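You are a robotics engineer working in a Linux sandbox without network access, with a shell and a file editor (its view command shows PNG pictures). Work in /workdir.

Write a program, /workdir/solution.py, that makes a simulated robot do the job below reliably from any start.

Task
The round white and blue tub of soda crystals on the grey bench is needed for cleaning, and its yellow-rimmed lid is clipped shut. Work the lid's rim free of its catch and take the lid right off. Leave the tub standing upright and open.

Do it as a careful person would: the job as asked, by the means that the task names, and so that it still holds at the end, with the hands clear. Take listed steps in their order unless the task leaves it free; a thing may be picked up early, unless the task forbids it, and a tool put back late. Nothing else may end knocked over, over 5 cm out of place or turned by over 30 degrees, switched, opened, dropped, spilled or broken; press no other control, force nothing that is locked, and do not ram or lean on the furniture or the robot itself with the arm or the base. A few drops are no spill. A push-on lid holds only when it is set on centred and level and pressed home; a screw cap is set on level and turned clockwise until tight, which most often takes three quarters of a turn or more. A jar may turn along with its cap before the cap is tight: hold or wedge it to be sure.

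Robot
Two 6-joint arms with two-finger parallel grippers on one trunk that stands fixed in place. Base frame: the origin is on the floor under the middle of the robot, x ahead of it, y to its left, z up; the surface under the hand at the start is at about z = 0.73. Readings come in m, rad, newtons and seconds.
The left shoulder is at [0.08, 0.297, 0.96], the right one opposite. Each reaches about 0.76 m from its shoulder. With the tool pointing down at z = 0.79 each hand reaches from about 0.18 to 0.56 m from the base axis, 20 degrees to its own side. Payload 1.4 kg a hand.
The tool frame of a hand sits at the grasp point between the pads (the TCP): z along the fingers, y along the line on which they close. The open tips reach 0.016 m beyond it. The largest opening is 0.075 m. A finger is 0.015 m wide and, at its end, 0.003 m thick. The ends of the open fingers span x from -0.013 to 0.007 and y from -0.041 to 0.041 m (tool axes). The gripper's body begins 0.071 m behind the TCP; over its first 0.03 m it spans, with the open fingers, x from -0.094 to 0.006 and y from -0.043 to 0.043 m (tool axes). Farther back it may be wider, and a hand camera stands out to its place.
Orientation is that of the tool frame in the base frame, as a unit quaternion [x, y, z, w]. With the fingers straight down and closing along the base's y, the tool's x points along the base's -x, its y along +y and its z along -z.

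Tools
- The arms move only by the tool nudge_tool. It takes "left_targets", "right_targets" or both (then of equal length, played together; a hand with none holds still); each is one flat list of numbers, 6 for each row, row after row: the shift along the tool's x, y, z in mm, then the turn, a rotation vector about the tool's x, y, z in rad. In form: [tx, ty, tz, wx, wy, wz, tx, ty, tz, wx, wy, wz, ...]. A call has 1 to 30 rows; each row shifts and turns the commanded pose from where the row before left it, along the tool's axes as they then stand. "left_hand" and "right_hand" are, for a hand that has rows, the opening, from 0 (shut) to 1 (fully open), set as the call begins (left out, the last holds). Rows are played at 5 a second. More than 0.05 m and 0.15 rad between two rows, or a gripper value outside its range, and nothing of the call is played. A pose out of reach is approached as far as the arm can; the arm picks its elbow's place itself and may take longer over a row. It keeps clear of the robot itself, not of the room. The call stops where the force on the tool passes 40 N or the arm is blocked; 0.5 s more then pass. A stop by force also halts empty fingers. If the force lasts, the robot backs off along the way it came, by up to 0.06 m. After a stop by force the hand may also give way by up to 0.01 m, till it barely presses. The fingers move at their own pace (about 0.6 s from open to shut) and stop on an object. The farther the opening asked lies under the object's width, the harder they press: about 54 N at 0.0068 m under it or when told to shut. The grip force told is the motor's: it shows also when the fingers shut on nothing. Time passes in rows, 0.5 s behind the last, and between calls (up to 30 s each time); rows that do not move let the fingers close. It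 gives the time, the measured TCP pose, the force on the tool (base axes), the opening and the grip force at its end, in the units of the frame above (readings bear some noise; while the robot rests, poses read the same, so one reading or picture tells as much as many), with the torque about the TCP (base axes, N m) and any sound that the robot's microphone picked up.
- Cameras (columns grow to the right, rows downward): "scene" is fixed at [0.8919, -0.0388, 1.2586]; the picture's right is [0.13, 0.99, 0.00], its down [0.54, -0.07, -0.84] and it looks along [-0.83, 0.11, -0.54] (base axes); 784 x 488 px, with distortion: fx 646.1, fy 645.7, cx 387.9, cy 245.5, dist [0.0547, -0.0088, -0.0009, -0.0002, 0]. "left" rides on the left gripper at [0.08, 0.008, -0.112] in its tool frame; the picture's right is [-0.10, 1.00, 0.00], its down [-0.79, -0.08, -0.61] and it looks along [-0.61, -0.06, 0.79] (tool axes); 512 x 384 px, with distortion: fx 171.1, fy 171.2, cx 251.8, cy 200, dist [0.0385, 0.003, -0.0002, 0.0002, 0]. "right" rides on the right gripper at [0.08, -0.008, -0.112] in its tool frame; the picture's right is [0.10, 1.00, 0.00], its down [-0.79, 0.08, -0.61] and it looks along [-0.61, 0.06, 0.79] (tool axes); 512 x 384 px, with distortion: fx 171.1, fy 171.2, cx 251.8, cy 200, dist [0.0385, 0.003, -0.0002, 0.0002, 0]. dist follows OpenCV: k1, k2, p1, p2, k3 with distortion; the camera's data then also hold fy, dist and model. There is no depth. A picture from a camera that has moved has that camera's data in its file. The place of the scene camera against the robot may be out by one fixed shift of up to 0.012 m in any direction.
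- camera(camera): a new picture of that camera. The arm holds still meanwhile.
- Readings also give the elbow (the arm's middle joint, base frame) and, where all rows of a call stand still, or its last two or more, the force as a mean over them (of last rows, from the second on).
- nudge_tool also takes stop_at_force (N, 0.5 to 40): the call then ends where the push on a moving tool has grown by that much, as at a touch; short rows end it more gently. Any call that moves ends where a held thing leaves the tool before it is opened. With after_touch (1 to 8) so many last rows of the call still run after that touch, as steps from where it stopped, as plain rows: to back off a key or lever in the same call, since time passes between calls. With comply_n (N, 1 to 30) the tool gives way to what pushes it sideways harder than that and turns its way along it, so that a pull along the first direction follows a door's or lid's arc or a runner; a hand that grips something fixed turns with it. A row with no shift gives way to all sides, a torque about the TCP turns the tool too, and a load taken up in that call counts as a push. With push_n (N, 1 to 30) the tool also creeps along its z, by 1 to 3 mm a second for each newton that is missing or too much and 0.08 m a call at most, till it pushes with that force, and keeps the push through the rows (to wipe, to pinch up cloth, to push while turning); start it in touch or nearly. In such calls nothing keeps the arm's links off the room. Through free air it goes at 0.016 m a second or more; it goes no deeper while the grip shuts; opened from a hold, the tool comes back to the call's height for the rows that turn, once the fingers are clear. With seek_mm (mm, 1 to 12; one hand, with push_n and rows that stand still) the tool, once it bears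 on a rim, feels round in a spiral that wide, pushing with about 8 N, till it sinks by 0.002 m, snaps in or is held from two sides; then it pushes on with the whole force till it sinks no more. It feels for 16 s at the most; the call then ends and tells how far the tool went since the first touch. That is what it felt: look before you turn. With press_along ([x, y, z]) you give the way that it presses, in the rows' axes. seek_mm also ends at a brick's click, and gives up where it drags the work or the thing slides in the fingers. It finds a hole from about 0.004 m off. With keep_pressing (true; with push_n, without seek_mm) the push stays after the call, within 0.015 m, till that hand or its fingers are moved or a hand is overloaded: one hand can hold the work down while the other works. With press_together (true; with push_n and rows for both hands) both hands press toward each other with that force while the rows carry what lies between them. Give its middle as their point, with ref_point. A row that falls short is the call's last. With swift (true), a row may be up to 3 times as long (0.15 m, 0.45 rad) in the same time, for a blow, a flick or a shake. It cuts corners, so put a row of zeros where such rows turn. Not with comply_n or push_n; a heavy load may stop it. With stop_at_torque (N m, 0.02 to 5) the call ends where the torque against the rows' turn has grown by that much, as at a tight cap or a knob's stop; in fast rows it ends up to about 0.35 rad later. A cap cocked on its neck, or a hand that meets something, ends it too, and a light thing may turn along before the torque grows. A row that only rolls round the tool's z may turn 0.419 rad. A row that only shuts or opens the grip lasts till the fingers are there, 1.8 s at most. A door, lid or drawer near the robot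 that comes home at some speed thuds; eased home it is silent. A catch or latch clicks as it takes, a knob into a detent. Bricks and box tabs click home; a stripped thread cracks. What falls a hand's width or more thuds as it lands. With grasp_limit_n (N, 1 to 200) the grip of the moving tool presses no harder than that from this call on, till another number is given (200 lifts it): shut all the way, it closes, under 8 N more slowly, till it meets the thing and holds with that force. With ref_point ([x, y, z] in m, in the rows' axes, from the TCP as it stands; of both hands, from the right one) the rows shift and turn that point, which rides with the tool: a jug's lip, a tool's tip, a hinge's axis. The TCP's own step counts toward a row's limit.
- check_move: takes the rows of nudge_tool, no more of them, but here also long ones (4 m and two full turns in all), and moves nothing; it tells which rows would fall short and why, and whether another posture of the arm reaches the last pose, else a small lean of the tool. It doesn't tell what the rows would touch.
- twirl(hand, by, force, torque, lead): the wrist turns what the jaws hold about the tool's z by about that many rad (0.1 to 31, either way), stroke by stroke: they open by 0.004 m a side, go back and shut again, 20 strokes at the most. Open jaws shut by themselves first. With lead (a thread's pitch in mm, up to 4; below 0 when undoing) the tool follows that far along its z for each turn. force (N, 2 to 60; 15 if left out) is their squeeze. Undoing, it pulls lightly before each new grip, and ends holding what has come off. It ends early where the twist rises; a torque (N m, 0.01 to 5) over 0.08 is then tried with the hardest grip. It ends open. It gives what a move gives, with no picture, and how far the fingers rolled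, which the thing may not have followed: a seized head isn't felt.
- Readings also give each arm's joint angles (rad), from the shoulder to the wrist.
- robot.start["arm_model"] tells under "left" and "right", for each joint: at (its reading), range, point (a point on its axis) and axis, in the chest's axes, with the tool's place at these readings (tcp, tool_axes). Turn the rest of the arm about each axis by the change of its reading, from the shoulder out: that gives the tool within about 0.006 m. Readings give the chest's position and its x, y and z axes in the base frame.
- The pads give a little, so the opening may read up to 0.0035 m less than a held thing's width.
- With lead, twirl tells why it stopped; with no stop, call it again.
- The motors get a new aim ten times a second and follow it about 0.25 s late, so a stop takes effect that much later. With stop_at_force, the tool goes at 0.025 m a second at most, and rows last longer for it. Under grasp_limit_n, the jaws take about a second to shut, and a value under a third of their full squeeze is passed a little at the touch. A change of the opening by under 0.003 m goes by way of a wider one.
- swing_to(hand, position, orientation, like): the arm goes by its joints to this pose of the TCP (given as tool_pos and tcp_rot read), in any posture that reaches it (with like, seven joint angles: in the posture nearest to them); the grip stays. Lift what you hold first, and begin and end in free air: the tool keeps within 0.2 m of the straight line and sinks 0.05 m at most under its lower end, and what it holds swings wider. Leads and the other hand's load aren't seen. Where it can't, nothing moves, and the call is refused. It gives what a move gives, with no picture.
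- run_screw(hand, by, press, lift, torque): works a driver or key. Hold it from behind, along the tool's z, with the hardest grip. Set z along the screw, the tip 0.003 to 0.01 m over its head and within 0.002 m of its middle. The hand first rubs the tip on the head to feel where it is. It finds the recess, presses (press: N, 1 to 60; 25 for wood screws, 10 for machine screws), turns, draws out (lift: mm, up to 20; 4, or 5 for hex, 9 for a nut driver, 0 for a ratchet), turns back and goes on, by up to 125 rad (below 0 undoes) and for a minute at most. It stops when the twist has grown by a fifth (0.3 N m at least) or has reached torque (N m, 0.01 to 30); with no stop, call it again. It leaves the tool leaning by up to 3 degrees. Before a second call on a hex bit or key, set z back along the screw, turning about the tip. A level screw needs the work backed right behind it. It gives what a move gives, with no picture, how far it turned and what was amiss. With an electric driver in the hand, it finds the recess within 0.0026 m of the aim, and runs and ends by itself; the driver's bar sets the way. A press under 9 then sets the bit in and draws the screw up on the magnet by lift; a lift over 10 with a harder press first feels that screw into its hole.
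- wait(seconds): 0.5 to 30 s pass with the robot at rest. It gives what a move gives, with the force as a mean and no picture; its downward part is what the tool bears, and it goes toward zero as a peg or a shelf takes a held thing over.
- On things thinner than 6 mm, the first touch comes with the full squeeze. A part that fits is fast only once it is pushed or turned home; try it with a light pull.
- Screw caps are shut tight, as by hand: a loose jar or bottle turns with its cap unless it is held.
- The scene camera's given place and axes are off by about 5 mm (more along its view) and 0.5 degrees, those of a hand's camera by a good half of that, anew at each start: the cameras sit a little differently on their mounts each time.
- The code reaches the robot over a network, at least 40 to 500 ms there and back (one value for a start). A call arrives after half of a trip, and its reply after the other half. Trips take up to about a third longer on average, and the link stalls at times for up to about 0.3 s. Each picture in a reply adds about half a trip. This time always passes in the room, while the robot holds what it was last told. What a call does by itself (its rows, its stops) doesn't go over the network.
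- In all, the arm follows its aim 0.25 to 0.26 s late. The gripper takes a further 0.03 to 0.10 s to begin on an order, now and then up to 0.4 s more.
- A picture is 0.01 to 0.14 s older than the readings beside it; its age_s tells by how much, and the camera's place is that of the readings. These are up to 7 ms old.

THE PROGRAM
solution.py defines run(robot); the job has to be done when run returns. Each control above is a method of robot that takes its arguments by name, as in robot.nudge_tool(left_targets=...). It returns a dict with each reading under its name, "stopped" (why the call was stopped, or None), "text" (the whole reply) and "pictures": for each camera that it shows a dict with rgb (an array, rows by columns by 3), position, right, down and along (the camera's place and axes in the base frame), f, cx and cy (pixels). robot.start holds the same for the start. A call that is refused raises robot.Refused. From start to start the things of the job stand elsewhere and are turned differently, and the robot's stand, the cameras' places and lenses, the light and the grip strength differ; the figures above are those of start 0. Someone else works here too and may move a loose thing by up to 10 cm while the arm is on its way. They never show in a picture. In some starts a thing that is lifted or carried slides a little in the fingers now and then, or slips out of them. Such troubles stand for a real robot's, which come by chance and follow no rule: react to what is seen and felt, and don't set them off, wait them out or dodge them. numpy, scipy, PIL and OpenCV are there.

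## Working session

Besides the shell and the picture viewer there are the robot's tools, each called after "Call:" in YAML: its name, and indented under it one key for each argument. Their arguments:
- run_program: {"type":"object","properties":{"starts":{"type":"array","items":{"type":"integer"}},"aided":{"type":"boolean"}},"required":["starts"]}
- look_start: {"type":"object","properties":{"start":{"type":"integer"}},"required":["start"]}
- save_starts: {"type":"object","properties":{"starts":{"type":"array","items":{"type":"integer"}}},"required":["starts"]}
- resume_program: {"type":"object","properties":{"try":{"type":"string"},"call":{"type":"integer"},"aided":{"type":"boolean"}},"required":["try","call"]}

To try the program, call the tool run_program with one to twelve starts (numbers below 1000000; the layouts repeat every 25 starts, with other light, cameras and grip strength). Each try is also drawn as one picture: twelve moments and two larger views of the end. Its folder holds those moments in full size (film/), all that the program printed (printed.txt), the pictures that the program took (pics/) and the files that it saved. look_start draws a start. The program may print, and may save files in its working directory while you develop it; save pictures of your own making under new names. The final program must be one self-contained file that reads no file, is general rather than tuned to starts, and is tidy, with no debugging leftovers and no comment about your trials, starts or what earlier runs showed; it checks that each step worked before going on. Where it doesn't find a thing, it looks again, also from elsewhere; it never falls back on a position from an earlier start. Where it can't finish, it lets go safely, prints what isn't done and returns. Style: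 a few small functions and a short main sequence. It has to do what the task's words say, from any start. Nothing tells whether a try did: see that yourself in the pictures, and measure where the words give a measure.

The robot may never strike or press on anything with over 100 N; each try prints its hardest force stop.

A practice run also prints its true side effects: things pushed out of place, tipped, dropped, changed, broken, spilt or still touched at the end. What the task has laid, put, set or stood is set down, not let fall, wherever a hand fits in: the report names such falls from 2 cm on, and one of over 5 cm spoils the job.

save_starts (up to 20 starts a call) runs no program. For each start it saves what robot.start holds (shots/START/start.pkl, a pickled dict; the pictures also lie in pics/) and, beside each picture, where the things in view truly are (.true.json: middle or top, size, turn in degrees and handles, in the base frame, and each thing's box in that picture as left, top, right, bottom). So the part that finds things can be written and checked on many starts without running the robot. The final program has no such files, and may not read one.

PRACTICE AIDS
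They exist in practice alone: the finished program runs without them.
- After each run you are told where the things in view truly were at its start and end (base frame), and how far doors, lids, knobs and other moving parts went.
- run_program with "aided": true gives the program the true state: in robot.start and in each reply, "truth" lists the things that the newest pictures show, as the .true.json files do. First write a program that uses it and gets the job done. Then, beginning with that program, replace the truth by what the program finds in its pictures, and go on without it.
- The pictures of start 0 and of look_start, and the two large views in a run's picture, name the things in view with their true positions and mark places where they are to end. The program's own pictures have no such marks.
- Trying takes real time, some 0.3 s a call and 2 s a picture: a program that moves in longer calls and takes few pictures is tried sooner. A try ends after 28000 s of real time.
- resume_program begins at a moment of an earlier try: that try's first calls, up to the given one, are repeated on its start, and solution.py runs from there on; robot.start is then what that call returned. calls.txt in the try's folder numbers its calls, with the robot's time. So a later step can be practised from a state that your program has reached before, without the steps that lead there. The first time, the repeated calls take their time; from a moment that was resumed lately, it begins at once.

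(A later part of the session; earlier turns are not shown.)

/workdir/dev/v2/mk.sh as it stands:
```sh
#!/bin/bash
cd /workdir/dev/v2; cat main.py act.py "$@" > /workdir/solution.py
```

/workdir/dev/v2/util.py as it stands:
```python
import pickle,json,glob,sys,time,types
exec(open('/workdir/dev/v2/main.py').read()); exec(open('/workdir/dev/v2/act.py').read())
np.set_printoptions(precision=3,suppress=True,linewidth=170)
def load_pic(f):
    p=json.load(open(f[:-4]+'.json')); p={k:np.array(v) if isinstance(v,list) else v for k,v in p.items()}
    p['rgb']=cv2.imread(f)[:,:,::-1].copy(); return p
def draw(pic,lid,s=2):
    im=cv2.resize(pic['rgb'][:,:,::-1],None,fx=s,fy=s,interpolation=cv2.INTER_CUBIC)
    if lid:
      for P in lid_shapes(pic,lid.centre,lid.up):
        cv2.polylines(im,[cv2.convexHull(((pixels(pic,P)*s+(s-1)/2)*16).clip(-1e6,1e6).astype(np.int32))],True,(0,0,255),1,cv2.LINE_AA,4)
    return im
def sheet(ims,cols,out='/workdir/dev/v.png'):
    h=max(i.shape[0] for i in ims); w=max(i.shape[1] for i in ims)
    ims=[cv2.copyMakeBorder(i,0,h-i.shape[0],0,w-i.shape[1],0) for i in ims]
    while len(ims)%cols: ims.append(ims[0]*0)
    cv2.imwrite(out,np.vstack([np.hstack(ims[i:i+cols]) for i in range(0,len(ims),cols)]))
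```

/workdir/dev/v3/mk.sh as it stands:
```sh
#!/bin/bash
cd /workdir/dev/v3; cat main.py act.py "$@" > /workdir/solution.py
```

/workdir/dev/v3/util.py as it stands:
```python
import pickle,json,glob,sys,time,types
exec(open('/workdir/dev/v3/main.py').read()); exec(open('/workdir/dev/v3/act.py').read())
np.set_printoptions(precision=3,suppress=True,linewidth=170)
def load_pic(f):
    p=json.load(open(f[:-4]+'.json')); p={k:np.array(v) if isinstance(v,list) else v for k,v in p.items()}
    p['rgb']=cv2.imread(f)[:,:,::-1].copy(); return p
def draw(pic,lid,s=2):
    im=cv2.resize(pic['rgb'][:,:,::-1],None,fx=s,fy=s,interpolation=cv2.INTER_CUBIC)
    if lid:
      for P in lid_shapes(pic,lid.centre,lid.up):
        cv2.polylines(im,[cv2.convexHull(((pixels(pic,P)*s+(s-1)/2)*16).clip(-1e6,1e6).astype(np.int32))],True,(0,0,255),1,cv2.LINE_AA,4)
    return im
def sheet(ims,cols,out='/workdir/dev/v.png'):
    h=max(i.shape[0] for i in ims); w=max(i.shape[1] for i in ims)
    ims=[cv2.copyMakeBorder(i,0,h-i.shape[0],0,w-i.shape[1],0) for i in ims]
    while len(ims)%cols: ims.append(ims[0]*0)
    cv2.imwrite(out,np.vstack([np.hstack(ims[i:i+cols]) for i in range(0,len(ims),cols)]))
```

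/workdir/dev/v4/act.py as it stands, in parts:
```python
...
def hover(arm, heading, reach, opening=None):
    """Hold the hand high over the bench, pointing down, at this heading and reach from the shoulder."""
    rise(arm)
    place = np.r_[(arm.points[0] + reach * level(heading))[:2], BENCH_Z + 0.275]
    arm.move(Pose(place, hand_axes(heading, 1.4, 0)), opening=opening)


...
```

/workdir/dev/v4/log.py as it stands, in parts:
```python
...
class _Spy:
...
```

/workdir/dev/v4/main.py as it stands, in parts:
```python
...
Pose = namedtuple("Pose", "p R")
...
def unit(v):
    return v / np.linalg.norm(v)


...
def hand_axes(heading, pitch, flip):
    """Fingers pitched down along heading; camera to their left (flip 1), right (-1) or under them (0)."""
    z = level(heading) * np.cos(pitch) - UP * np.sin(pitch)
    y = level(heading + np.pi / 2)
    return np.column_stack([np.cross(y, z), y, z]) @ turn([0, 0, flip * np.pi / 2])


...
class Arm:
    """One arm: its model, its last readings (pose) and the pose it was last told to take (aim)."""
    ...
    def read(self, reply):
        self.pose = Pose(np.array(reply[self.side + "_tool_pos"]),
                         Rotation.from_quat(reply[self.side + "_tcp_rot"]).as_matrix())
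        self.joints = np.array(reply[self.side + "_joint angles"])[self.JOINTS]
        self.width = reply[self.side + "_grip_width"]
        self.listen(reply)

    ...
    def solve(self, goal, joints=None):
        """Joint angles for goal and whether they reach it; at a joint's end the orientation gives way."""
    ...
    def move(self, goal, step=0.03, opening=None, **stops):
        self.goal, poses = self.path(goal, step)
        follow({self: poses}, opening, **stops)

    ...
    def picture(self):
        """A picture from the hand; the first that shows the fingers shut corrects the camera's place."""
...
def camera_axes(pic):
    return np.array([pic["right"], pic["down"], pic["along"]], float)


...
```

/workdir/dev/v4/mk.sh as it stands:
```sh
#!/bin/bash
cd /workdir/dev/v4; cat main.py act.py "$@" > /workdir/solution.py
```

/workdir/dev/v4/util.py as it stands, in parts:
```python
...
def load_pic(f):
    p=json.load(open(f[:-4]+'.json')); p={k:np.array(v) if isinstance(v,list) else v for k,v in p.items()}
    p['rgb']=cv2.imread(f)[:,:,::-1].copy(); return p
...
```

```bash
cd /workdir; cat runs/032_start207/printed.txt; cat runs/032_start207/calls.txt | head -20; cat dev/mont.py; ls shots | head -40; ls shots/7 shots/7/pics; cat shots/7/pics/*left.true.json | head -c 3000
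```

```text
The tub stands open and its lid lies on the bench.
1 3.2 s nudge_tool
2 5.1 s nudge_tool
3 5.5 s camera
4 9.4 s nudge_tool
5 9.9 s camera
6 12.2 s nudge_tool
7 12.6 s camera
8 15.5 s nudge_tool
9 15.9 s camera
10 18.2 s nudge_tool
11 23.0 s nudge_tool
12 23.4 s camera
13 25.6 s nudge_tool
14 26.0 s camera
15 28.8 s nudge_tool
16 29.2 s camera
17 31.6 s nudge_tool
18 34.5 s nudge_tool
19 36.2 s nudge_tool
20 38.8 s nudge_tool
import sys,cv2,numpy as np,glob
# mont.py out cols scale [crop x0,y0,x1,y1] files...
out,cols,sc=sys.argv[1],int(sys.argv[2]),float(sys.argv[3]); a=sys.argv[4:]; crop=None
if ',' in a[0] and not a[0].endswith('png'): crop=list(map(int,a[0].split(','))); a=a[1:]
ims=[]
for f in a:
    im=cv2.imread(f)
    if crop: im=im[crop[1]:crop[3],crop[0]:crop[2]]
    im=cv2.resize(im,None,fx=sc,fy=sc,interpolation=cv2.INTER_CUBIC if sc>1 else cv2.INTER_AREA)
    cv2.putText(im,'/'.join(f.split('/')[-3::2])[:-4],(3,14),0,0.45,(0,0,255),1); ims.append(im)
h=max(i.shape[0] for i in ims); w=max(i.shape[1] for i in ims)
ims=[cv2.copyMakeBorder(i,0,h-i.shape[0],0,w-i.shape[1],0) for i in ims]
while len(ims)%cols: ims.append(np.zeros_like(ims[0]))
cv2.imwrite(out,np.vstack([np.hstack(ims[i:i+cols]) for i in range(0,len(ims),cols)]))
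0
1
10
11
12
13
14
15
16
17
18
19
2
20
21
22
23
24
25
26
27
28
29
3
30
31
32
33
34
35
36
37
38
39
4
5
6
7
8
9
shots/7:
pics
start.pkl

shots/7/pics:
000_left.json
000_left.png
000_left.true.json
000_right.json
000_right.png
000_right.true.json
000_scene.json
000_scene.png
000_scene.true.json
{"time_s": 0.0, "things": [{"name": "soda crystals tub", "centre": [0.552, -0.095, 0.784], "size": [0.11, 0.11, 0.107], "yaw": -51.0, "tilt": 0, "foot_top_z": [0.73, 0.837], "box": [211, 207, 222, 247]}, {"name": "light switch", "centre": [0.37, -0.448, 0.782], "handles": [[0.369, -0.447, 0.788]], "moves": "turns", "axis": [0.12, -0.12, -0.98], "pivot": [0.372, -0.45, 0.768], "now": 60.0, "shut_open": [0.0, 60.0], "box": [-27, 185, 0, 199]}, {"name": "aluminium blank", "centre": [0.525, -0.387, 0.771], "size": [0.052, 0.02, 0.072], "yaw": -135.0, "tilt": 0, "foot_top_z": [0.735, 0.807], "box": [59, 223, 105, 253]}, {"name": "main switch", "centre": [0.42, -0.502, 0.795], "handles": [[0.419, -0.501, 0.801]], "moves": "turns", "axis": [0.12, -0.12, -0.98], "pivot": [0.422, -0.504, 0.781], "now": 90.0, "shut_open": [0.0, 90.0], "box": [-27, 210, -2, 230]}, {"name": "aluminium blank", "centre": [0.585, -0.327, 0.771], "size": [0.052, 0.02, 0.072], "yaw": -135.0, "tilt": 0, "foot_top_z": [0.735, 0.807], "box": [103, 235, 140, 263]}, {"name": "vice switch", "centre": [0.32, -0.497, 0.782], "handles": [[0.32, -0.497, 0.788]], "moves": "turns", "axis": [0.12, -0.12, -0.98], "pivot": [0.322, -0.499, 0.768], "now": 0.0, "shut_open": [0.0, 60.0]}, {"name": "lid", "centre": [0.552, -0.095, 0.836], "size": [0.118, 0.118, 0.01], "yaw": -51.0, "tilt": 0, "foot_top_z": [0.831, 0.841], "box": [211, 240, 220, 264]}, {"name": "blank rack", "centre": [0.573, -0.375, 0.741], "size": [0.182, 0.112, 0.022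], "yaw": -135.0, "tilt": 0, "foot_top_z": [0.73, 0.752], "box": [66, 210, 152, 259]}, {"name": "aluminium blank", "centre": [0.62, -0.362, 0.771], "size": [0.052, 0.02, 0.072], "yaw": -135.0, "tilt": 0, "foot_top_z": [0.735, 0.807], "box": [100, 249, 135, 272]}, {"name": "program switch", "centre": [0.267, -0.55, 0.782], "handles": [[0.267, -0.55, 0.788]], "moves": "turns", "axis": [0.12, -0.12, -0.98], "pivot": [0.269, -0.552, 0.768], "now": 0.0, "shut_open": [0.0, 60.0]}, {"name": "milled heart", "centre": [0.742, -0.207, 0.743], "size": [0.052, 0.02, 0.068], "yaw": -138.0, "tilt": 92, "foot_top_z": [0.732, 0.755]}, {"name": "parts tray", "centre": [0.742, -0.205, 0.739], "size": [0.2, 0.11, 0.018], "yaw": -134.0, "tilt": 0, "foot_top_z": [0.73, 0.748], "box": [211, 259, 224, 277]}]}
```

```bash
cd /workdir; grep -l -i drawer shots/*/pics/*.true.json | head -40; grep -rh "leant" runs/*/log.txt | cut -c1-260 | head -40; grep -l leant runs/*/log.txt
```

```text
196 t=234.2 l 5 rows [642.4   1.5 831.3] F [-10.8, 2.7, 7.6] w 0.0 q [ 0.24  1.83  0.48 -1.02  0.7   1.91] the left forearm leant on something, up to 7 N
198 t=235.9 l 3 rows [647.7 -11.9 828.2] F [11.8, -1.5, -5.7] w 0.0 q [ 0.26  1.82  0.48 -0.99  0.76  1.86] the left forearm leant on something, up to 7 N
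200 t=237.3 l 2 rows [648.3 -16.3 825.1] F [-6.8, 3.1, 4.1] w 0.026 q [ 0.27  1.83  0.46 -0.96  0.78  1.85] the left forearm leant on something, up to 5 N
1 t=2.1 l 9 rows [344.3 337.4 989.1] F [0.0, -0.2, 0.2] w 0.075 q [-0.15  0.12  1.65  1.26  1.57  0.12] the left upper arm leant on something, up to 14 N stopped in row 7 (left hand): the arm was blocked; the commanded pose is now the measured one
2 t=4.1 r 5 rows [ 308.3 -405.9 1006.3] F [1.3, -0.5, 3.0] w 0.075 q [-0.4  -0.    1.71  1.25  1.58  0.01] the left upper arm leant on something, up to 5 N
11 t=21.9 l 17 rows [491.2 151.5 892. ] F [3.0, 1.3, -0.1] w 0.0 q [-0.05  0.96  1.99 -1.37  0.29  1.83] the left upper arm leant on something, up to 10 N
11 t=23.0 l 19 rows [519.4  16.7 889.4] F [1.0, -0.9, 2.2] w 0.0 q [ 0.28  0.99  1.92 -1.33  0.8   1.83] the left upper arm leant on something, up to 10 N
runs/024_start21/log.txt
runs/032_start116/log.txt
runs/032_start207/log.txt
```

```bash
cd /workdir; python3 dev/mont.py /tmp/m.png 3 1.0 runs/032_start207/pics/000_left.png runs/032_start207/c005.jpg runs/032_start207/c012.jpg runs/032_start116/pics/000_left.png runs/032_start116/c005.jpg runs/032_start116/c012.jpg; python3 dev/mont.py /tmp/m2.png 2 1.0 runs/032_start116/pics/000_scene.png runs/032_start116/c003.jpg runs/032_start207/pics/000_scene.png runs/032_start207/c003.jpg
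```

```text
(no output)
```

View /tmp/m.png

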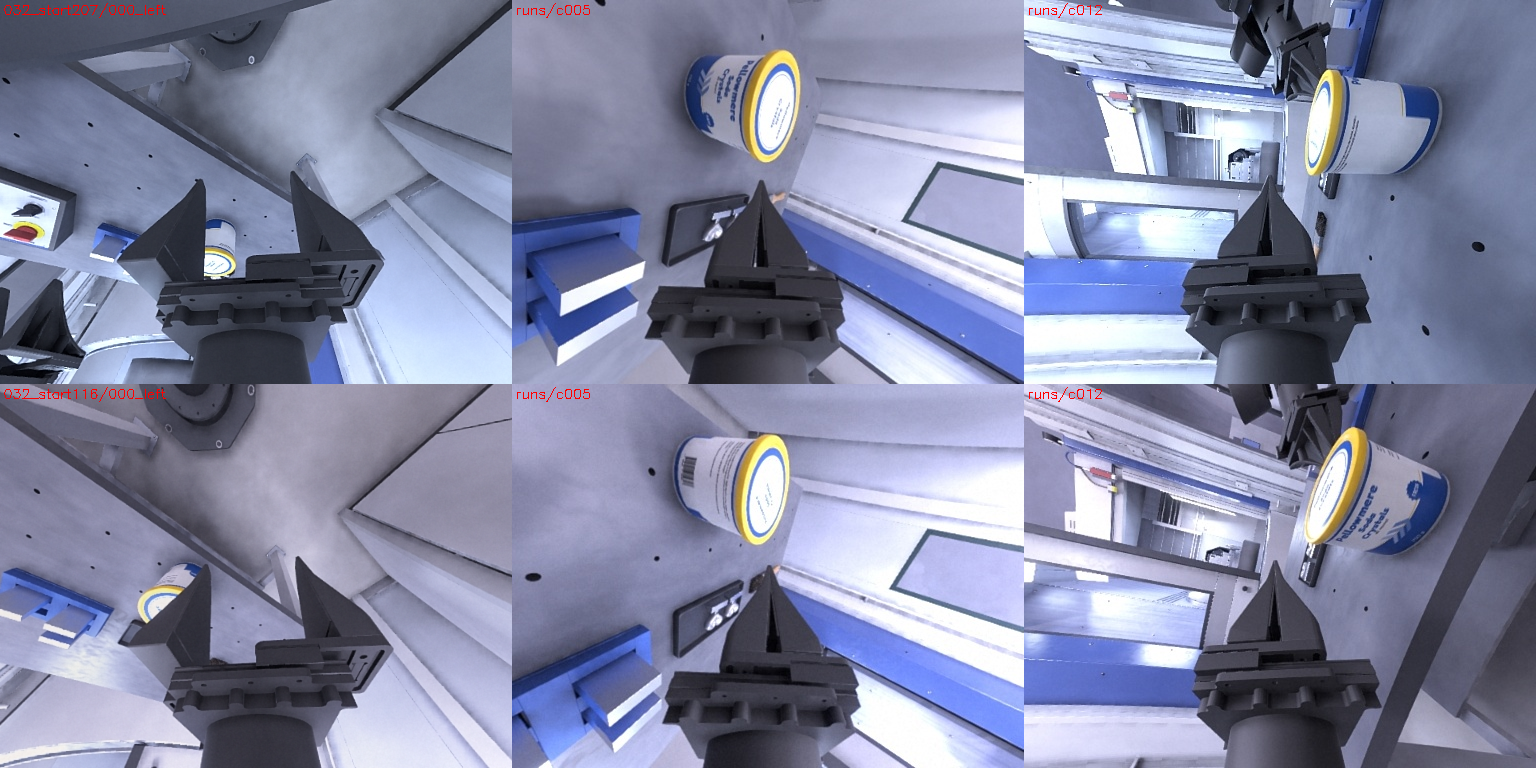

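View /tmp/m2.png

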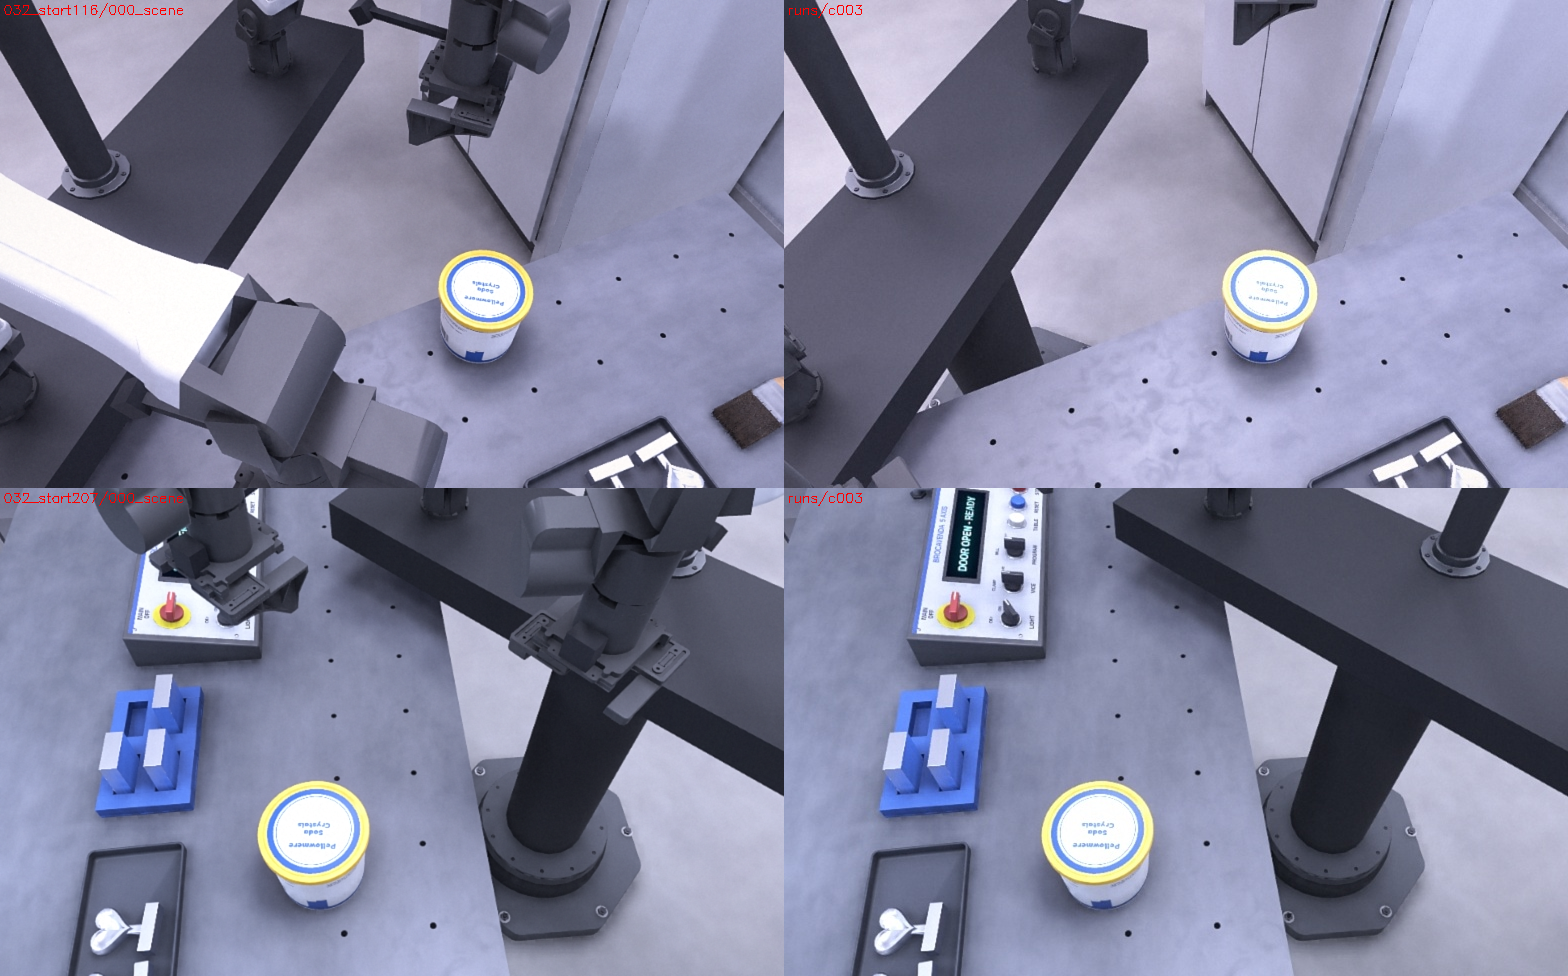

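```bash
cd /workdir; cat dev/v4/util.py; cat > dev/v4/room.py <<'E'
import json,glob,pickle,numpy as np
np.set_printoptions(precision=3,suppress=True,linewidth=200)
def things(s):
    T={}
    for f in glob.glob(f'/workdir/shots/{s}/pics/*.true.json'):
        for t in json.load(open(f))['things']: T.setdefault(t['name'],t)
    return T
if __name__=='__main__':
  names=set()
  for s in range(25):
    T=things(s); names|=set(T)
    st=pickle.load(open(f'/workdir/shots/{s}/start.pkl','rb'))
    print(s,[(n,T[n]['centre'][:2],T[n].get('yaw')) for n in ('soda crystals tub','blank rack','light switch','main switch') if n in T], np.round(st['left_joint angles'],2)[[0,1,3]], st['left_elbow'])
  print(names)
E
python3 dev/v4/room.py
```

```text
import pickle,json,glob,sys,time,types
exec(open('/workdir/dev/v4/main.py').read()); exec(open('/workdir/dev/v4/act.py').read())
np.set_printoptions(precision=3,suppress=True,linewidth=170)
def load_pic(f):
    p=json.load(open(f[:-4]+'.json')); p={k:np.array(v) if isinstance(v,list) else v for k,v in p.items()}
    p['rgb']=cv2.imread(f)[:,:,::-1].copy(); return p
def draw(pic,lid,s=2):
    im=cv2.resize(pic['rgb'][:,:,::-1],None,fx=s,fy=s,interpolation=cv2.INTER_CUBIC)
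    if lid:
      for P in lid_shapes(pic,lid.centre,lid.up):
        cv2.polylines(im,[cv2.convexHull(((pixels(pic,P)*s+(s-1)/2)*16).clip(-1e6,1e6).astype(np.int32))],True,(0,0,255),1,cv2.LINE_AA,4)
    return im
def sheet(ims,cols,out='/workdir/dev/v.png'):
    h=max(i.shape[0] for i in ims); w=max(i.shape[1] for i in ims)
    ims=[cv2.copyMakeBorder(i,0,h-i.shape[0],0,w-i.shape[1],0) for i in ims]
    while len(ims)%cols: ims.append(ims[0]*0)
    cv2.imwrite(out,np.vstack([np.hstack(ims[i:i+cols]) for i in range(0,len(ims),cols)]))
0 [('soda crystals tub', [0.454, 0.066], -94.0)] [0.14 0.38 1.49] [0.1782, 0.2831, 1.205]
1 [('soda crystals tub', [0.615, 0.047], -45.0), ('blank rack', [0.556, -0.359], -135.0), ('light switch', [0.335, -0.412], None), ('main switch', [0.385, -0.467], None)] [0.36 0.36 1.53] [0.1649, 0.26, 1.208]
2 [('soda crystals tub', [0.667, -0.081], 65.0), ('blank rack', [0.605, -0.407], -135.0), ('light switch', [0.335, -0.412], None), ('main switch', [0.385, -0.467], None)] [0.72 0.19 1.54] [0.1121, 0.2548, 1.2191]
3 [('soda crystals tub', [0.578, -0.129], 122.0), ('blank rack', [0.562, -0.364], -135.0), ('light switch', [0.335, -0.412], None), ('main switch', [0.385, -0.467], None)] [0.81 0.37 1.4 ] [0.1389, 0.2169, 1.2059]
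4 [('soda crystals tub', [0.611, 0.055], 127.0), ('blank rack', [0.5, -0.302], -135.0), ('light switch', [0.405, -0.483], None), ('main switch', [0.455, -0.537], None)] [0.47 0.16 1.63] [0.1139, 0.2717, 1.221]
5 [('soda crystals tub', [0.576, -0.045], -54.0), ('blank rack', [0.585, -0.316], -135.0), ('light switch', [0.405, -0.412], None), ('main switch', [0.455, -0.467], None)] [0.6  0.38 1.5 ] [0.1571, 0.2331, 1.2051]
6 [('soda crystals tub', [0.643, 0.011], 39.0), ('blank rack', [0.622, -0.354], -135.0), ('light switch', [0.441, -0.448], None), ('main switch', [0.491, -0.502], None)] [0.72 0.19 1.55] [0.1121, 0.255, 1.2189]
7 [('soda crystals tub', [0.552, -0.095], -51.0), ('blank rack', [0.573, -0.375], -135.0), ('light switch', [0.37, -0.448], None), ('main switch', [0.42, -0.502], None)] [0.62 0.41 1.45] [0.1619, 0.227, 1.2018]
8 [('soda crystals tub', [0.642, 0.013], 137.0), ('blank rack', [0.605, -0.223], -135.0), ('light switch', [0.405, -0.412], None), ('main switch', [0.455, -0.467], None)] [0.53 0.26 1.66] [0.136, 0.2548, 1.2149]
9 [('soda crystals tub', [0.588, 0.024], -69.0), ('light switch', [0.405, -0.412], None), ('main switch', [0.455, -0.467], None)] [0.55 0.29 1.48] [0.141, 0.2501, 1.2131]
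10 [('soda crystals tub', [0.624, 0.184], -62.0), ('blank rack', [0.588, -0.239], -135.0), ('light switch', [0.405, -0.412], None), ('main switch', [0.455, -0.467], None)] [0.08 0.38 1.49] [0.178, 0.2911, 1.2051]
11 [('soda crystals tub', [0.556, -0.004], -76.0), ('blank rack', [0.499, -0.301], -135.0), ('light switch', [0.405, -0.483], None), ('main switch', [0.455, -0.537], None)] [0.48 0.17 1.58] [0.118, 0.2699, 1.2201]
12 [('soda crystals tub', [0.702, 0.1], -65.0), ('blank rack', [0.577, -0.321], -135.0), ('light switch', [0.476, -0.412], None)] [0.3  0.26 1.66] [0.1429, 0.2751, 1.2151]
13 [('soda crystals tub', [0.643, 0.126], 69.0), ('blank rack', [0.599, -0.33], -135.0), ('light switch', [0.405, -0.412], None), ('main switch', [0.455, -0.467], None)] [0.47 0.14 1.68] [0.1099, 0.275, 1.2219]
14 [('soda crystals tub', [0.635, 0.003], -124.0), ('blank rack', [0.586, -0.317], -135.0), ('light switch', [0.405, -0.412], None), ('main switch', [0.455, -0.467], None)] [0.58 0.34 1.44] [0.15, 0.241, 1.209]
15 [('soda crystals tub', [0.523, 0.088], -148.0), ('blank rack', [0.542, -0.285], -135.0), ('light switch', [0.441, -0.377], None)] [0.31 0.28 1.63] [0.1491, 0.2711, 1.2139]
16 [('soda crystals tub', [0.496, 0.03], -169.0), ('blank rack', [0.542, -0.285], -135.0), ('light switch', [0.37, -0.448], None), ('main switch', [0.42, -0.502], None)] [0.35 0.34 1.55] [0.1598, 0.2631, 1.2091]
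17 [('soda crystals tub', [0.569, 0.019], 170.0), ('blank rack', [0.567, -0.369], -135.0), ('light switch', [0.37, -0.448], None), ('main switch', [0.42, -0.502], None)] [0.44 0.11 1.62] [0.104, 0.2789, 1.2219]
18 [('soda crystals tub', [0.581, -0.021], 60.0), ('blank rack', [0.55, -0.277], -135.0), ('light switch', [0.441, -0.377], None), ('main switch', [0.491, -0.431], None)] [0.7  0.14 1.55] [0.104, 0.2629, 1.221]
19 [('soda crystals tub', [0.555, 0.12], -126.0), ('blank rack', [0.437, -0.239], -135.0), ('light switch', [0.335, -0.412], None)] [0.28 0.23 1.7 ] [0.138, 0.2779, 1.2171]
20 [('soda crystals tub', [0.692, 0.061], 116.0), ('light switch', [0.441, -0.377], None), ('main switch', [0.491, -0.431], None)] [0.26 0.35 1.53] [0.168, 0.2722, 1.2081]
21 [('soda crystals tub', [0.611, 0.083], -122.0), ('blank rack', [0.564, -0.366], -135.0), ('light switch', [0.37, -0.448], None), ('main switch', [0.42, -0.502], None)] [0.22 0.15 1.62] [0.118, 0.2869, 1.2211]
22 [('soda crystals tub', [0.404, 0.008], -58.0), ('blank rack', [0.599, -0.21], -90.0), ('light switch', [0.478, -0.405], None), ('main switch', [0.552, -0.408], None)] [0.48 0.19 1.45] [0.1212, 0.2678, 1.2191]
23 [('soda crystals tub', [0.553, 0.067], 38.0), ('blank rack', [0.443, -0.313], -135.0), ('light switch', [0.335, -0.412], None), ('main switch', [0.385, -0.467], None)] [0.27 0.36 1.44] [0.169, 0.27, 1.207]
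24 [('soda crystals tub', [0.658, -0.146], -144.0), ('blank rack', [0.677, -0.408], -135.0), ('light switch', [0.441, -0.448], None), ('main switch', [0.491, -0.502], None)] [0.79 0.35 1.32] [0.1368, 0.2219, 1.2082]
{'chip brush', 'program switch', 'light switch', 'parts tray', 'main switch', 'reset button', 'aluminium blank', 'stop button', 'lid', 'table button', 'blank rack', 'milled heart', 'soda crystals tub', 'vice switch'}
```

```bash
cd /workdir; cat > /tmp/a.py <<'E'
exec(open('/workdir/dev/v4/util.py').read())
def ray(pic,u,v,z):
    K=np.array([[pic['f'],0,pic['cx']],[0,pic['fy'],pic['cy']],[0,0,1]])
    p=cv2.undistortPoints(np.array([[[u,v]]],float),K,np.array(pic['dist'],float))[0,0]
    d=np.r_[p,1]@camera_axes(pic); return pic['position']+d*(z-pic['position'][2])/d[2]
p=load_pic('/workdir/runs/032_start116/pics/000_scene.png')
print(p['position'])
for uv in [(532,248),(421,102),(468,168)]: print(uv,ray(p,*uv,0))
p=load_pic('/workdir/runs/032_start116/pics/000_left.png')
print(p['position'])
for uv in [(340,512-384),(512,384-384+20),(350,514-384)]: print(uv,ray(p,*uv,0))
p=load_pic('/workdir/runs/032_start207/pics/000_left.png')
for uv in [(378,112),(512,10)]: print(uv,ray(p,*uv,0))
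st=pickle.load(open('/workdir/shots/16/start.pkl','rb')); print(st['arm_model']['left']); print(st['text'][:3000])
E
python3 /tmp/a.py; ls runs/032_start116/film
```

```text
[ 0.554 -0.409  1.506]
(532, 248) [ 0.523  0.782 -0.   ]
(421, 102) [0.006 1.254 0.   ]
(468, 168) [0.254 1.016 0.   ]
[0.276 0.182 1.06 ]
(340, 128) [0.625 0.665 0.   ]
(512, 20) [0.291 1.233 0.   ]
(350, 130) [0.643 0.725 0.   ]
(378, 112) [0.479 0.736 0.   ]
(512, 10) [0.178 1.101 0.   ]
{'at': [0.35081, 0.33545, 0.0, 1.55299, 1.24407, 1.57359, 0.35151], 'range': [[-2.58309, 3.01942], [-1.53589, 2.05949], [0.0, 0.0], [0.03491, 3.05433], [-1.53589, 1.53589], [0.03491, 3.10669], [-2.05949, 2.05949]], 'point': [[0.06, 0.3, -0.0409], [0.0788, 0.2931, 0.0], [0.0788, 0.2931, 0.0], [0.1604, 0.2632, 0.2493], [0.3965, 0.1768, 0.2298], [0.4343, 0.163, 0.1561], [0.3975, 0.1766, 0.1205]], 'axis': [[0.0, 0.0, -1.0], [0.3437, 0.9391, 0.0], [0.0, 0.0, 0.0], [0.3437, 0.9391, 0.0], [0.3437, 0.9391, 0.0], [0.9391, -0.3437, 0.0091], [-0.0095, 0.0005, 1.0]], 'slides': [False, False, False, False, False, False, False], 'tcp': [0.3548, 0.1765, -0.0109], 'tool_axes': [[-1.0, -0.0007, -0.0095], [-0.0007, 1.0, -0.0006], [0.0095, -0.0005, -1.0]]}
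clock: 0.0
left_tool_pos: [0.3548, 0.1765, 0.9493]
left_tcp_rot: [0.0, 1.0, 0.0, 0.004]
left_force: [0.4, -0.1, -0.3]
left_moment: [0.0, 0.0, -0.01]
left_grip_width: 0.0751
left_grasp_force: 0.0
left_joint angles: [0.351, 0.335, 0.0, 1.553, 1.244, 1.574, 0.351]
left_elbow: [0.1598, 0.2631, 1.2091]
right_tool_pos: [0.3954, -0.2992, 0.9497]
right_tcp_rot: [-0.003, 1.0, 0.0, -0.004]
right_force: [-0.6, -0.1, -0.4]
right_moment: [-0.01, 0.02, -0.04]
right_grip_width: 0.0751
right_grasp_force: 0.0
right_joint angles: [0.003, 0.428, 0.0, 1.426, 1.297, 1.571, -0.005]
right_elbow: [0.189, -0.2999, 1.1998]
chest position: [-0.0002, -0.0, 0.96]
chest axes: [[1.0, 0.0, 0.0], [0.0, 1.0, 0.0], [0.0, 0.0, 1.0]]
00_0s.png
01_4s.png
02_18s.png
03_24s.png
04_38s.png
05_44s.png
06_58s.png
07_64s.png
08_76s.png
09_83s.png
10_95s.png
11_100s.png
```

View /workdir/runs/032_start116/film.png

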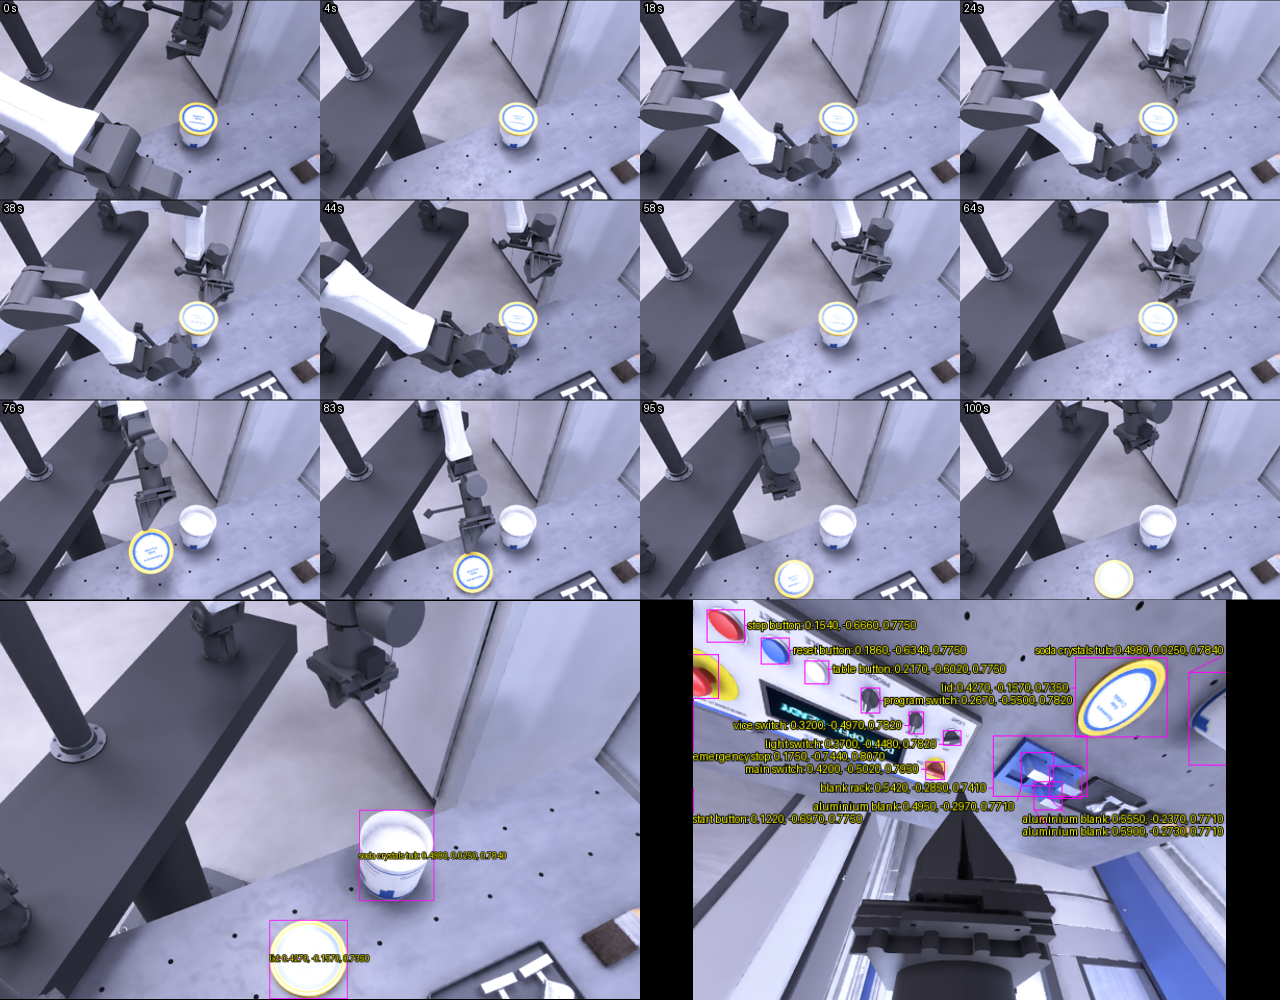

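```bash
cd /workdir; cat > dev/v4/x4.py <<'E'

def run(robot):
    robot = _Spy(robot)
    sounds = []
    left, right = [Arm(robot, side, sounds) for side in ("left", "right")]
    hover(left, -0.1, 0.3)
    for p, h, pitch, flip in (((0.30, -0.08, 1.1), 100, 0, 0), ((0.30, -0.08, 1.1), 100, 0, 1), ((0.30, -0.08, 1.1), 100, 0, -1), ((0.30, -0.08, 1.1), 100, 30, 0)):
        right.move(Pose(np.array(p), hand_axes(np.radians(h), np.radians(pitch), flip)))
        right.picture()
E
dev/v4/mk.sh log.py x4.py
```

```text
(no output)
```

Call:
run_program:
  starts: [116]
  aided: true

```text
start 116: the program ran to its end; ended at 23 s after 9 calls; force stops 0; side effects: none; picture: runs/033_start116/film.png
truly, at the start (base frame, m): soda crystals tub middle [0.496, 0.03, 0.784], turned -169.0 degrees; aluminium blank middle [0.495, -0.297, 0.771], turned -135.0 degrees; light switch middle [0.37, -0.448, 0.782], turned to 60.0 degrees (shut 0.0, open 60.0); lid middle [0.496, 0.03, 0.836], turned -169.0 degrees; aluminium blank middle [0.555, -0.237, 0.771], turned -135.0 degrees; blank rack middle [0.542, -0.285, 0.741], turned -135.0 degrees; main switch middle [0.42, -0.502, 0.795], turned to 90.0 degrees (shut 0.0, open 90.0); aluminium blank middle [0.59, -0.273, 0.771], turned -135.0 degrees; vice switch middle [0.32, -0.497, 0.782], turned to 0.0 degrees (shut 0.0, open 60.0); milled heart middle [0.711, -0.117, 0.743], turned -138.0 degrees; parts tray middle [0.712, -0.115, 0.739], turned -134.0 degrees
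truly, at the end (base frame, m): soda crystals tub middle [0.496, 0.03, 0.784], turned -169.0 degrees; lid middle [0.496, 0.03, 0.836], turned -169.0 degrees; aluminium blank middle [0.495, -0.297, 0.771], turned -135.0 degrees; aluminium blank middle [0.555, -0.237, 0.771], turned -135.0 degrees
truly, parts that move: light switch turns from 0 (shut) to 60 (open) degrees: 60 at the start, 60 to 60 on the way, 60 at the end; main switch turns from 0 (shut) to 90 (open) degrees: 90 at the start, 90 to 90 on the way, 90 at the end; vice switch turns from 0 (shut) to 60 (open) degrees: 0 at the start, 0 to 0 on the way, 0 at the end
```

```bash
cd /workdir; cut -c1-250 runs/033_start116/log.txt; python3 dev/mont.py /tmp/m.png 2 1.4 runs/033_start116/c00*.jpg
```

```text
1 t=1.6 l 4 rows [ 356.2  271.3 1006.2] F [1.8, -1.0, 0.6] w 0.075 q [ 0.09  0.11  1.59  1.27  1.57 -0.  ]
2 t=6.7 r 20 rows [ 299.8  -79.9 1102.2] F [3.9, -0.7, 1.2] w 0.075 q [ 0.21 -0.26  2.33 -0.42  0.06 -0.08]
3 camera right tub [0.496, 0.03, 0.784] y-169 t0 lid [0.496, 0.03, 0.836] y-169 t0
4 t=11.1 r 14 rows [ 302.3  -79.1 1099.9] F [-1.0, 0.2, 1.3] w 0.075 q [ 0.2  -0.01  2.31 -0.68  0.07  1.51]
5 camera right tub [0.496, 0.03, 0.784] y-169 t0 lid [0.496, 0.03, 0.836] y-169 t0
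6 t=17.5 r 24 rows [ 295.8  -80.  1101.7] F [3.8, -1.2, 0.0] w 0.075 q [ 0.22 -0.39  2.62 -0.68  0.06 -1.56]
7 camera right tub [0.496, 0.03, 0.784] y-169 t0 lid [0.496, 0.03, 0.836] y-169 t0
8 t=22.1 r 15 rows [ 300.9  -79.5 1095.3] F [-4.9, -0.6, -3.8] w 0.075 q [ 0.37 -0.02  1.57  1.28  0.56 -1.2 ]
9 camera right tub [0.496, 0.03, 0.784] y-169 t0 lid [0.496, 0.03, 0.836] y-169 t0
```

View /tmp/m.png

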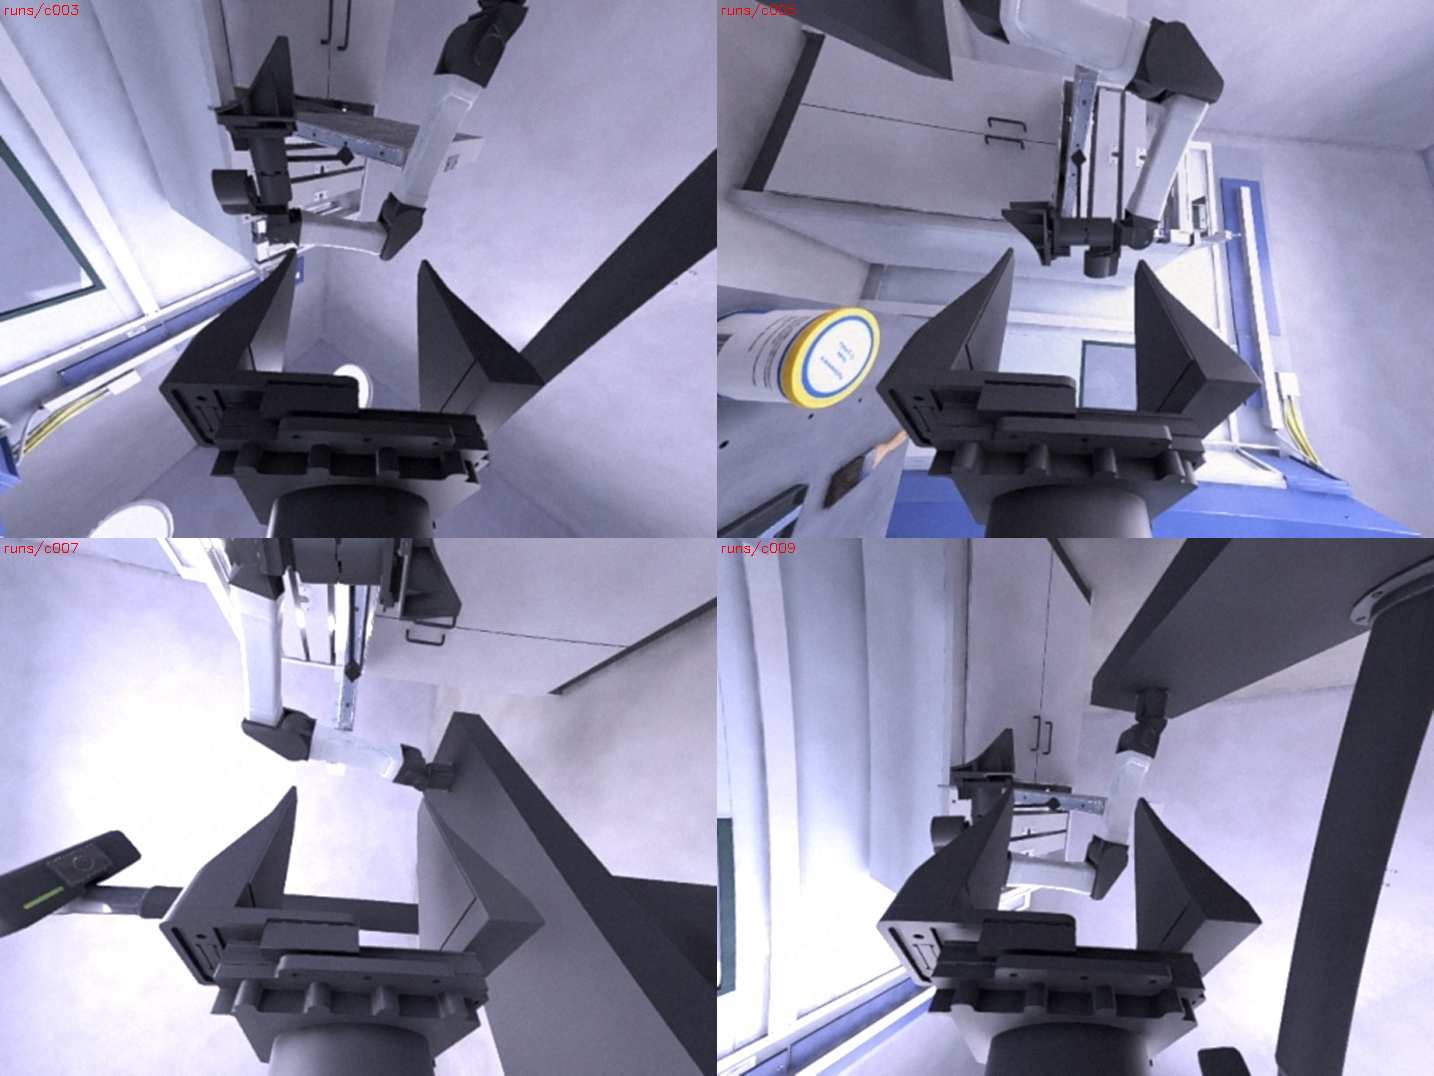

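```bash
cd /workdir; ls runs/033_start116/pics; python3 - <<'E'
import cv2,numpy as np,glob
fs=sorted(glob.glob('/workdir/runs/033_start116/pics/*right.png'))[1:]
ims=[]
for f,(x0,y0) in zip(fs,[(190,40),(190,20),(170,60),(190,130)]):
    im=cv2.imread(f)[y0:y0+130,x0:x0+180]; im=cv2.resize(im,None,fx=4,fy=4,interpolation=cv2.INTER_CUBIC)
    for x in range(0,180,10):
        cv2.line(im,(x*4+2,0),(x*4+2,6),(0,0,255)); 
        if x%20==0: cv2.putText(im,str(x+x0),(x*4-6,18),0,0.4,(0,0,255))
    for y in range(0,130,10):
        cv2.line(im,(0,y*4+2),(6,y*4+2),(0,0,255)); cv2.putText(im,str(y+y0),(8,y*4+6),0,0.4,(0,0,255))
    ims.append(im)
cv2.imwrite('/tmp/m.png',np.vstack([np.hstack(ims[:2]),np.hstack(ims[2:])]))
E
```

```text
000_left.json
000_left.png
000_right.json
000_right.png
000_scene.json
000_scene.png
004_right.json
004_right.png
006_right.json
006_right.png
009_right.json
009_right.png
011_right.json
011_right.png
```

View /tmp/m.png

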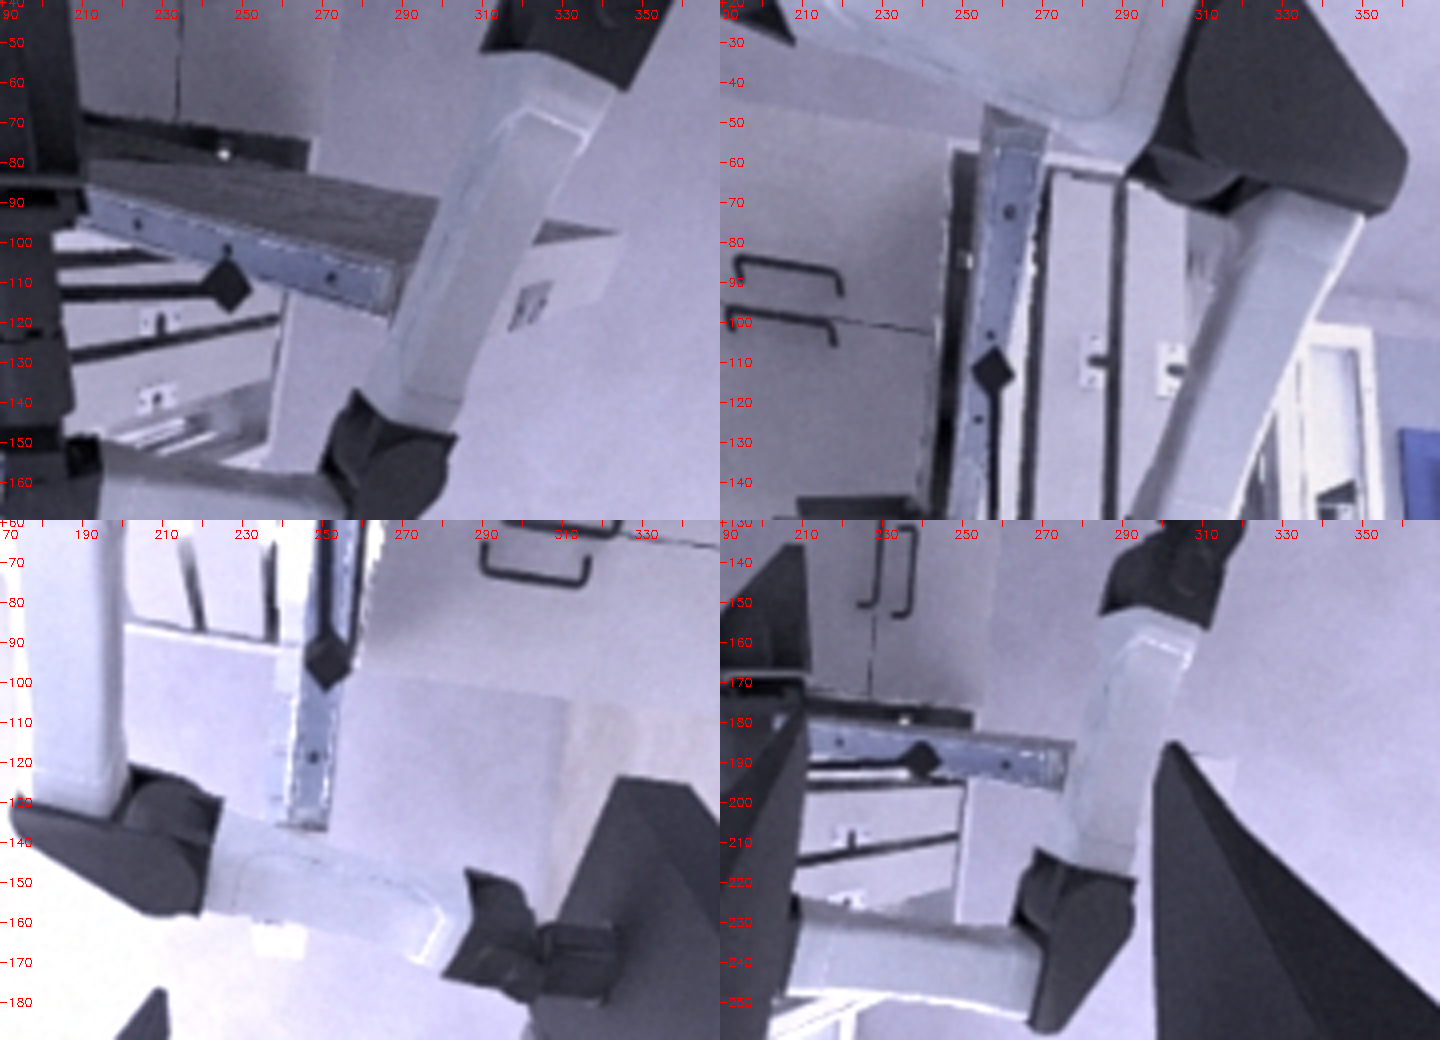

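```bash
cd /workdir; cat > /tmp/a.py <<'E'
exec(open('/workdir/dev/v4/util.py').read())
P=[load_pic(f) for f in sorted(glob.glob('/workdir/runs/033_start116/pics/*right.png'))[1:]]
def ray(pic,u,v):
    K=np.array([[pic['f'],0,pic['cx']],[0,pic['fy'],pic['cy']],[0,0,1]])
    p=cv2.undistortPoints(np.array([[[u,v]]],float),K,np.array(pic['dist'],float))[0,0]
    return pic['position'],unit(np.r_[p,1]@camera_axes(pic))
def tri(obs):
    A=np.zeros((3,3));b=np.zeros(3);rs=[ray(P[i],u,v) for i,u,v in obs]
    for o,d in rs: M=np.eye(3)-np.outer(d,d);A+=M;b+=M@o
    x=np.linalg.solve(A,b); return x,[np.linalg.norm(np.cross(x-o,d)).round(3) for o,d in rs]
print([p['position'] for p in P])
print(tri([(0,223.5,95.5),(1,254,124),(3,219,185)]))
print(tri([(0,246,101.5),(1,257,103)]))
print(tri([(0,272,108.5),(1,261.5,72.5),(2,247.5,119),(3,262,190.5)]))
print(tri([(0,286,111),(1,263,55),(2,246.5,134),(3,274,192)]))
print(tri([(0,345,98),(2,245,169),(3,319,190)]))
E
python3 /tmp/a.py
```

```text
[array([ 0.325, -0.189,  1.023]), array([ 0.236, -0.2  ,  1.093]), array([ 0.392, -0.178,  1.11 ]), array([ 0.331, -0.213,  1.083])]
(array([0.309, 0.467, 1.113]), [np.float64(0.007), np.float64(0.003), np.float64(0.008)])
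(array([0.245, 0.415, 1.112]), [np.float64(0.004), np.float64(0.004)])
(array([0.176, 0.346, 1.115]), [np.float64(0.005), np.float64(0.004), np.float64(0.007), np.float64(0.013)])
(array([0.148, 0.308, 1.113]), [np.float64(0.007), np.float64(0.005), np.float64(0.008), np.float64(0.014)])
(array([-0.324,  0.769,  1.109]), [np.float64(0.008), np.float64(0.014), np.float64(0.022)])
```

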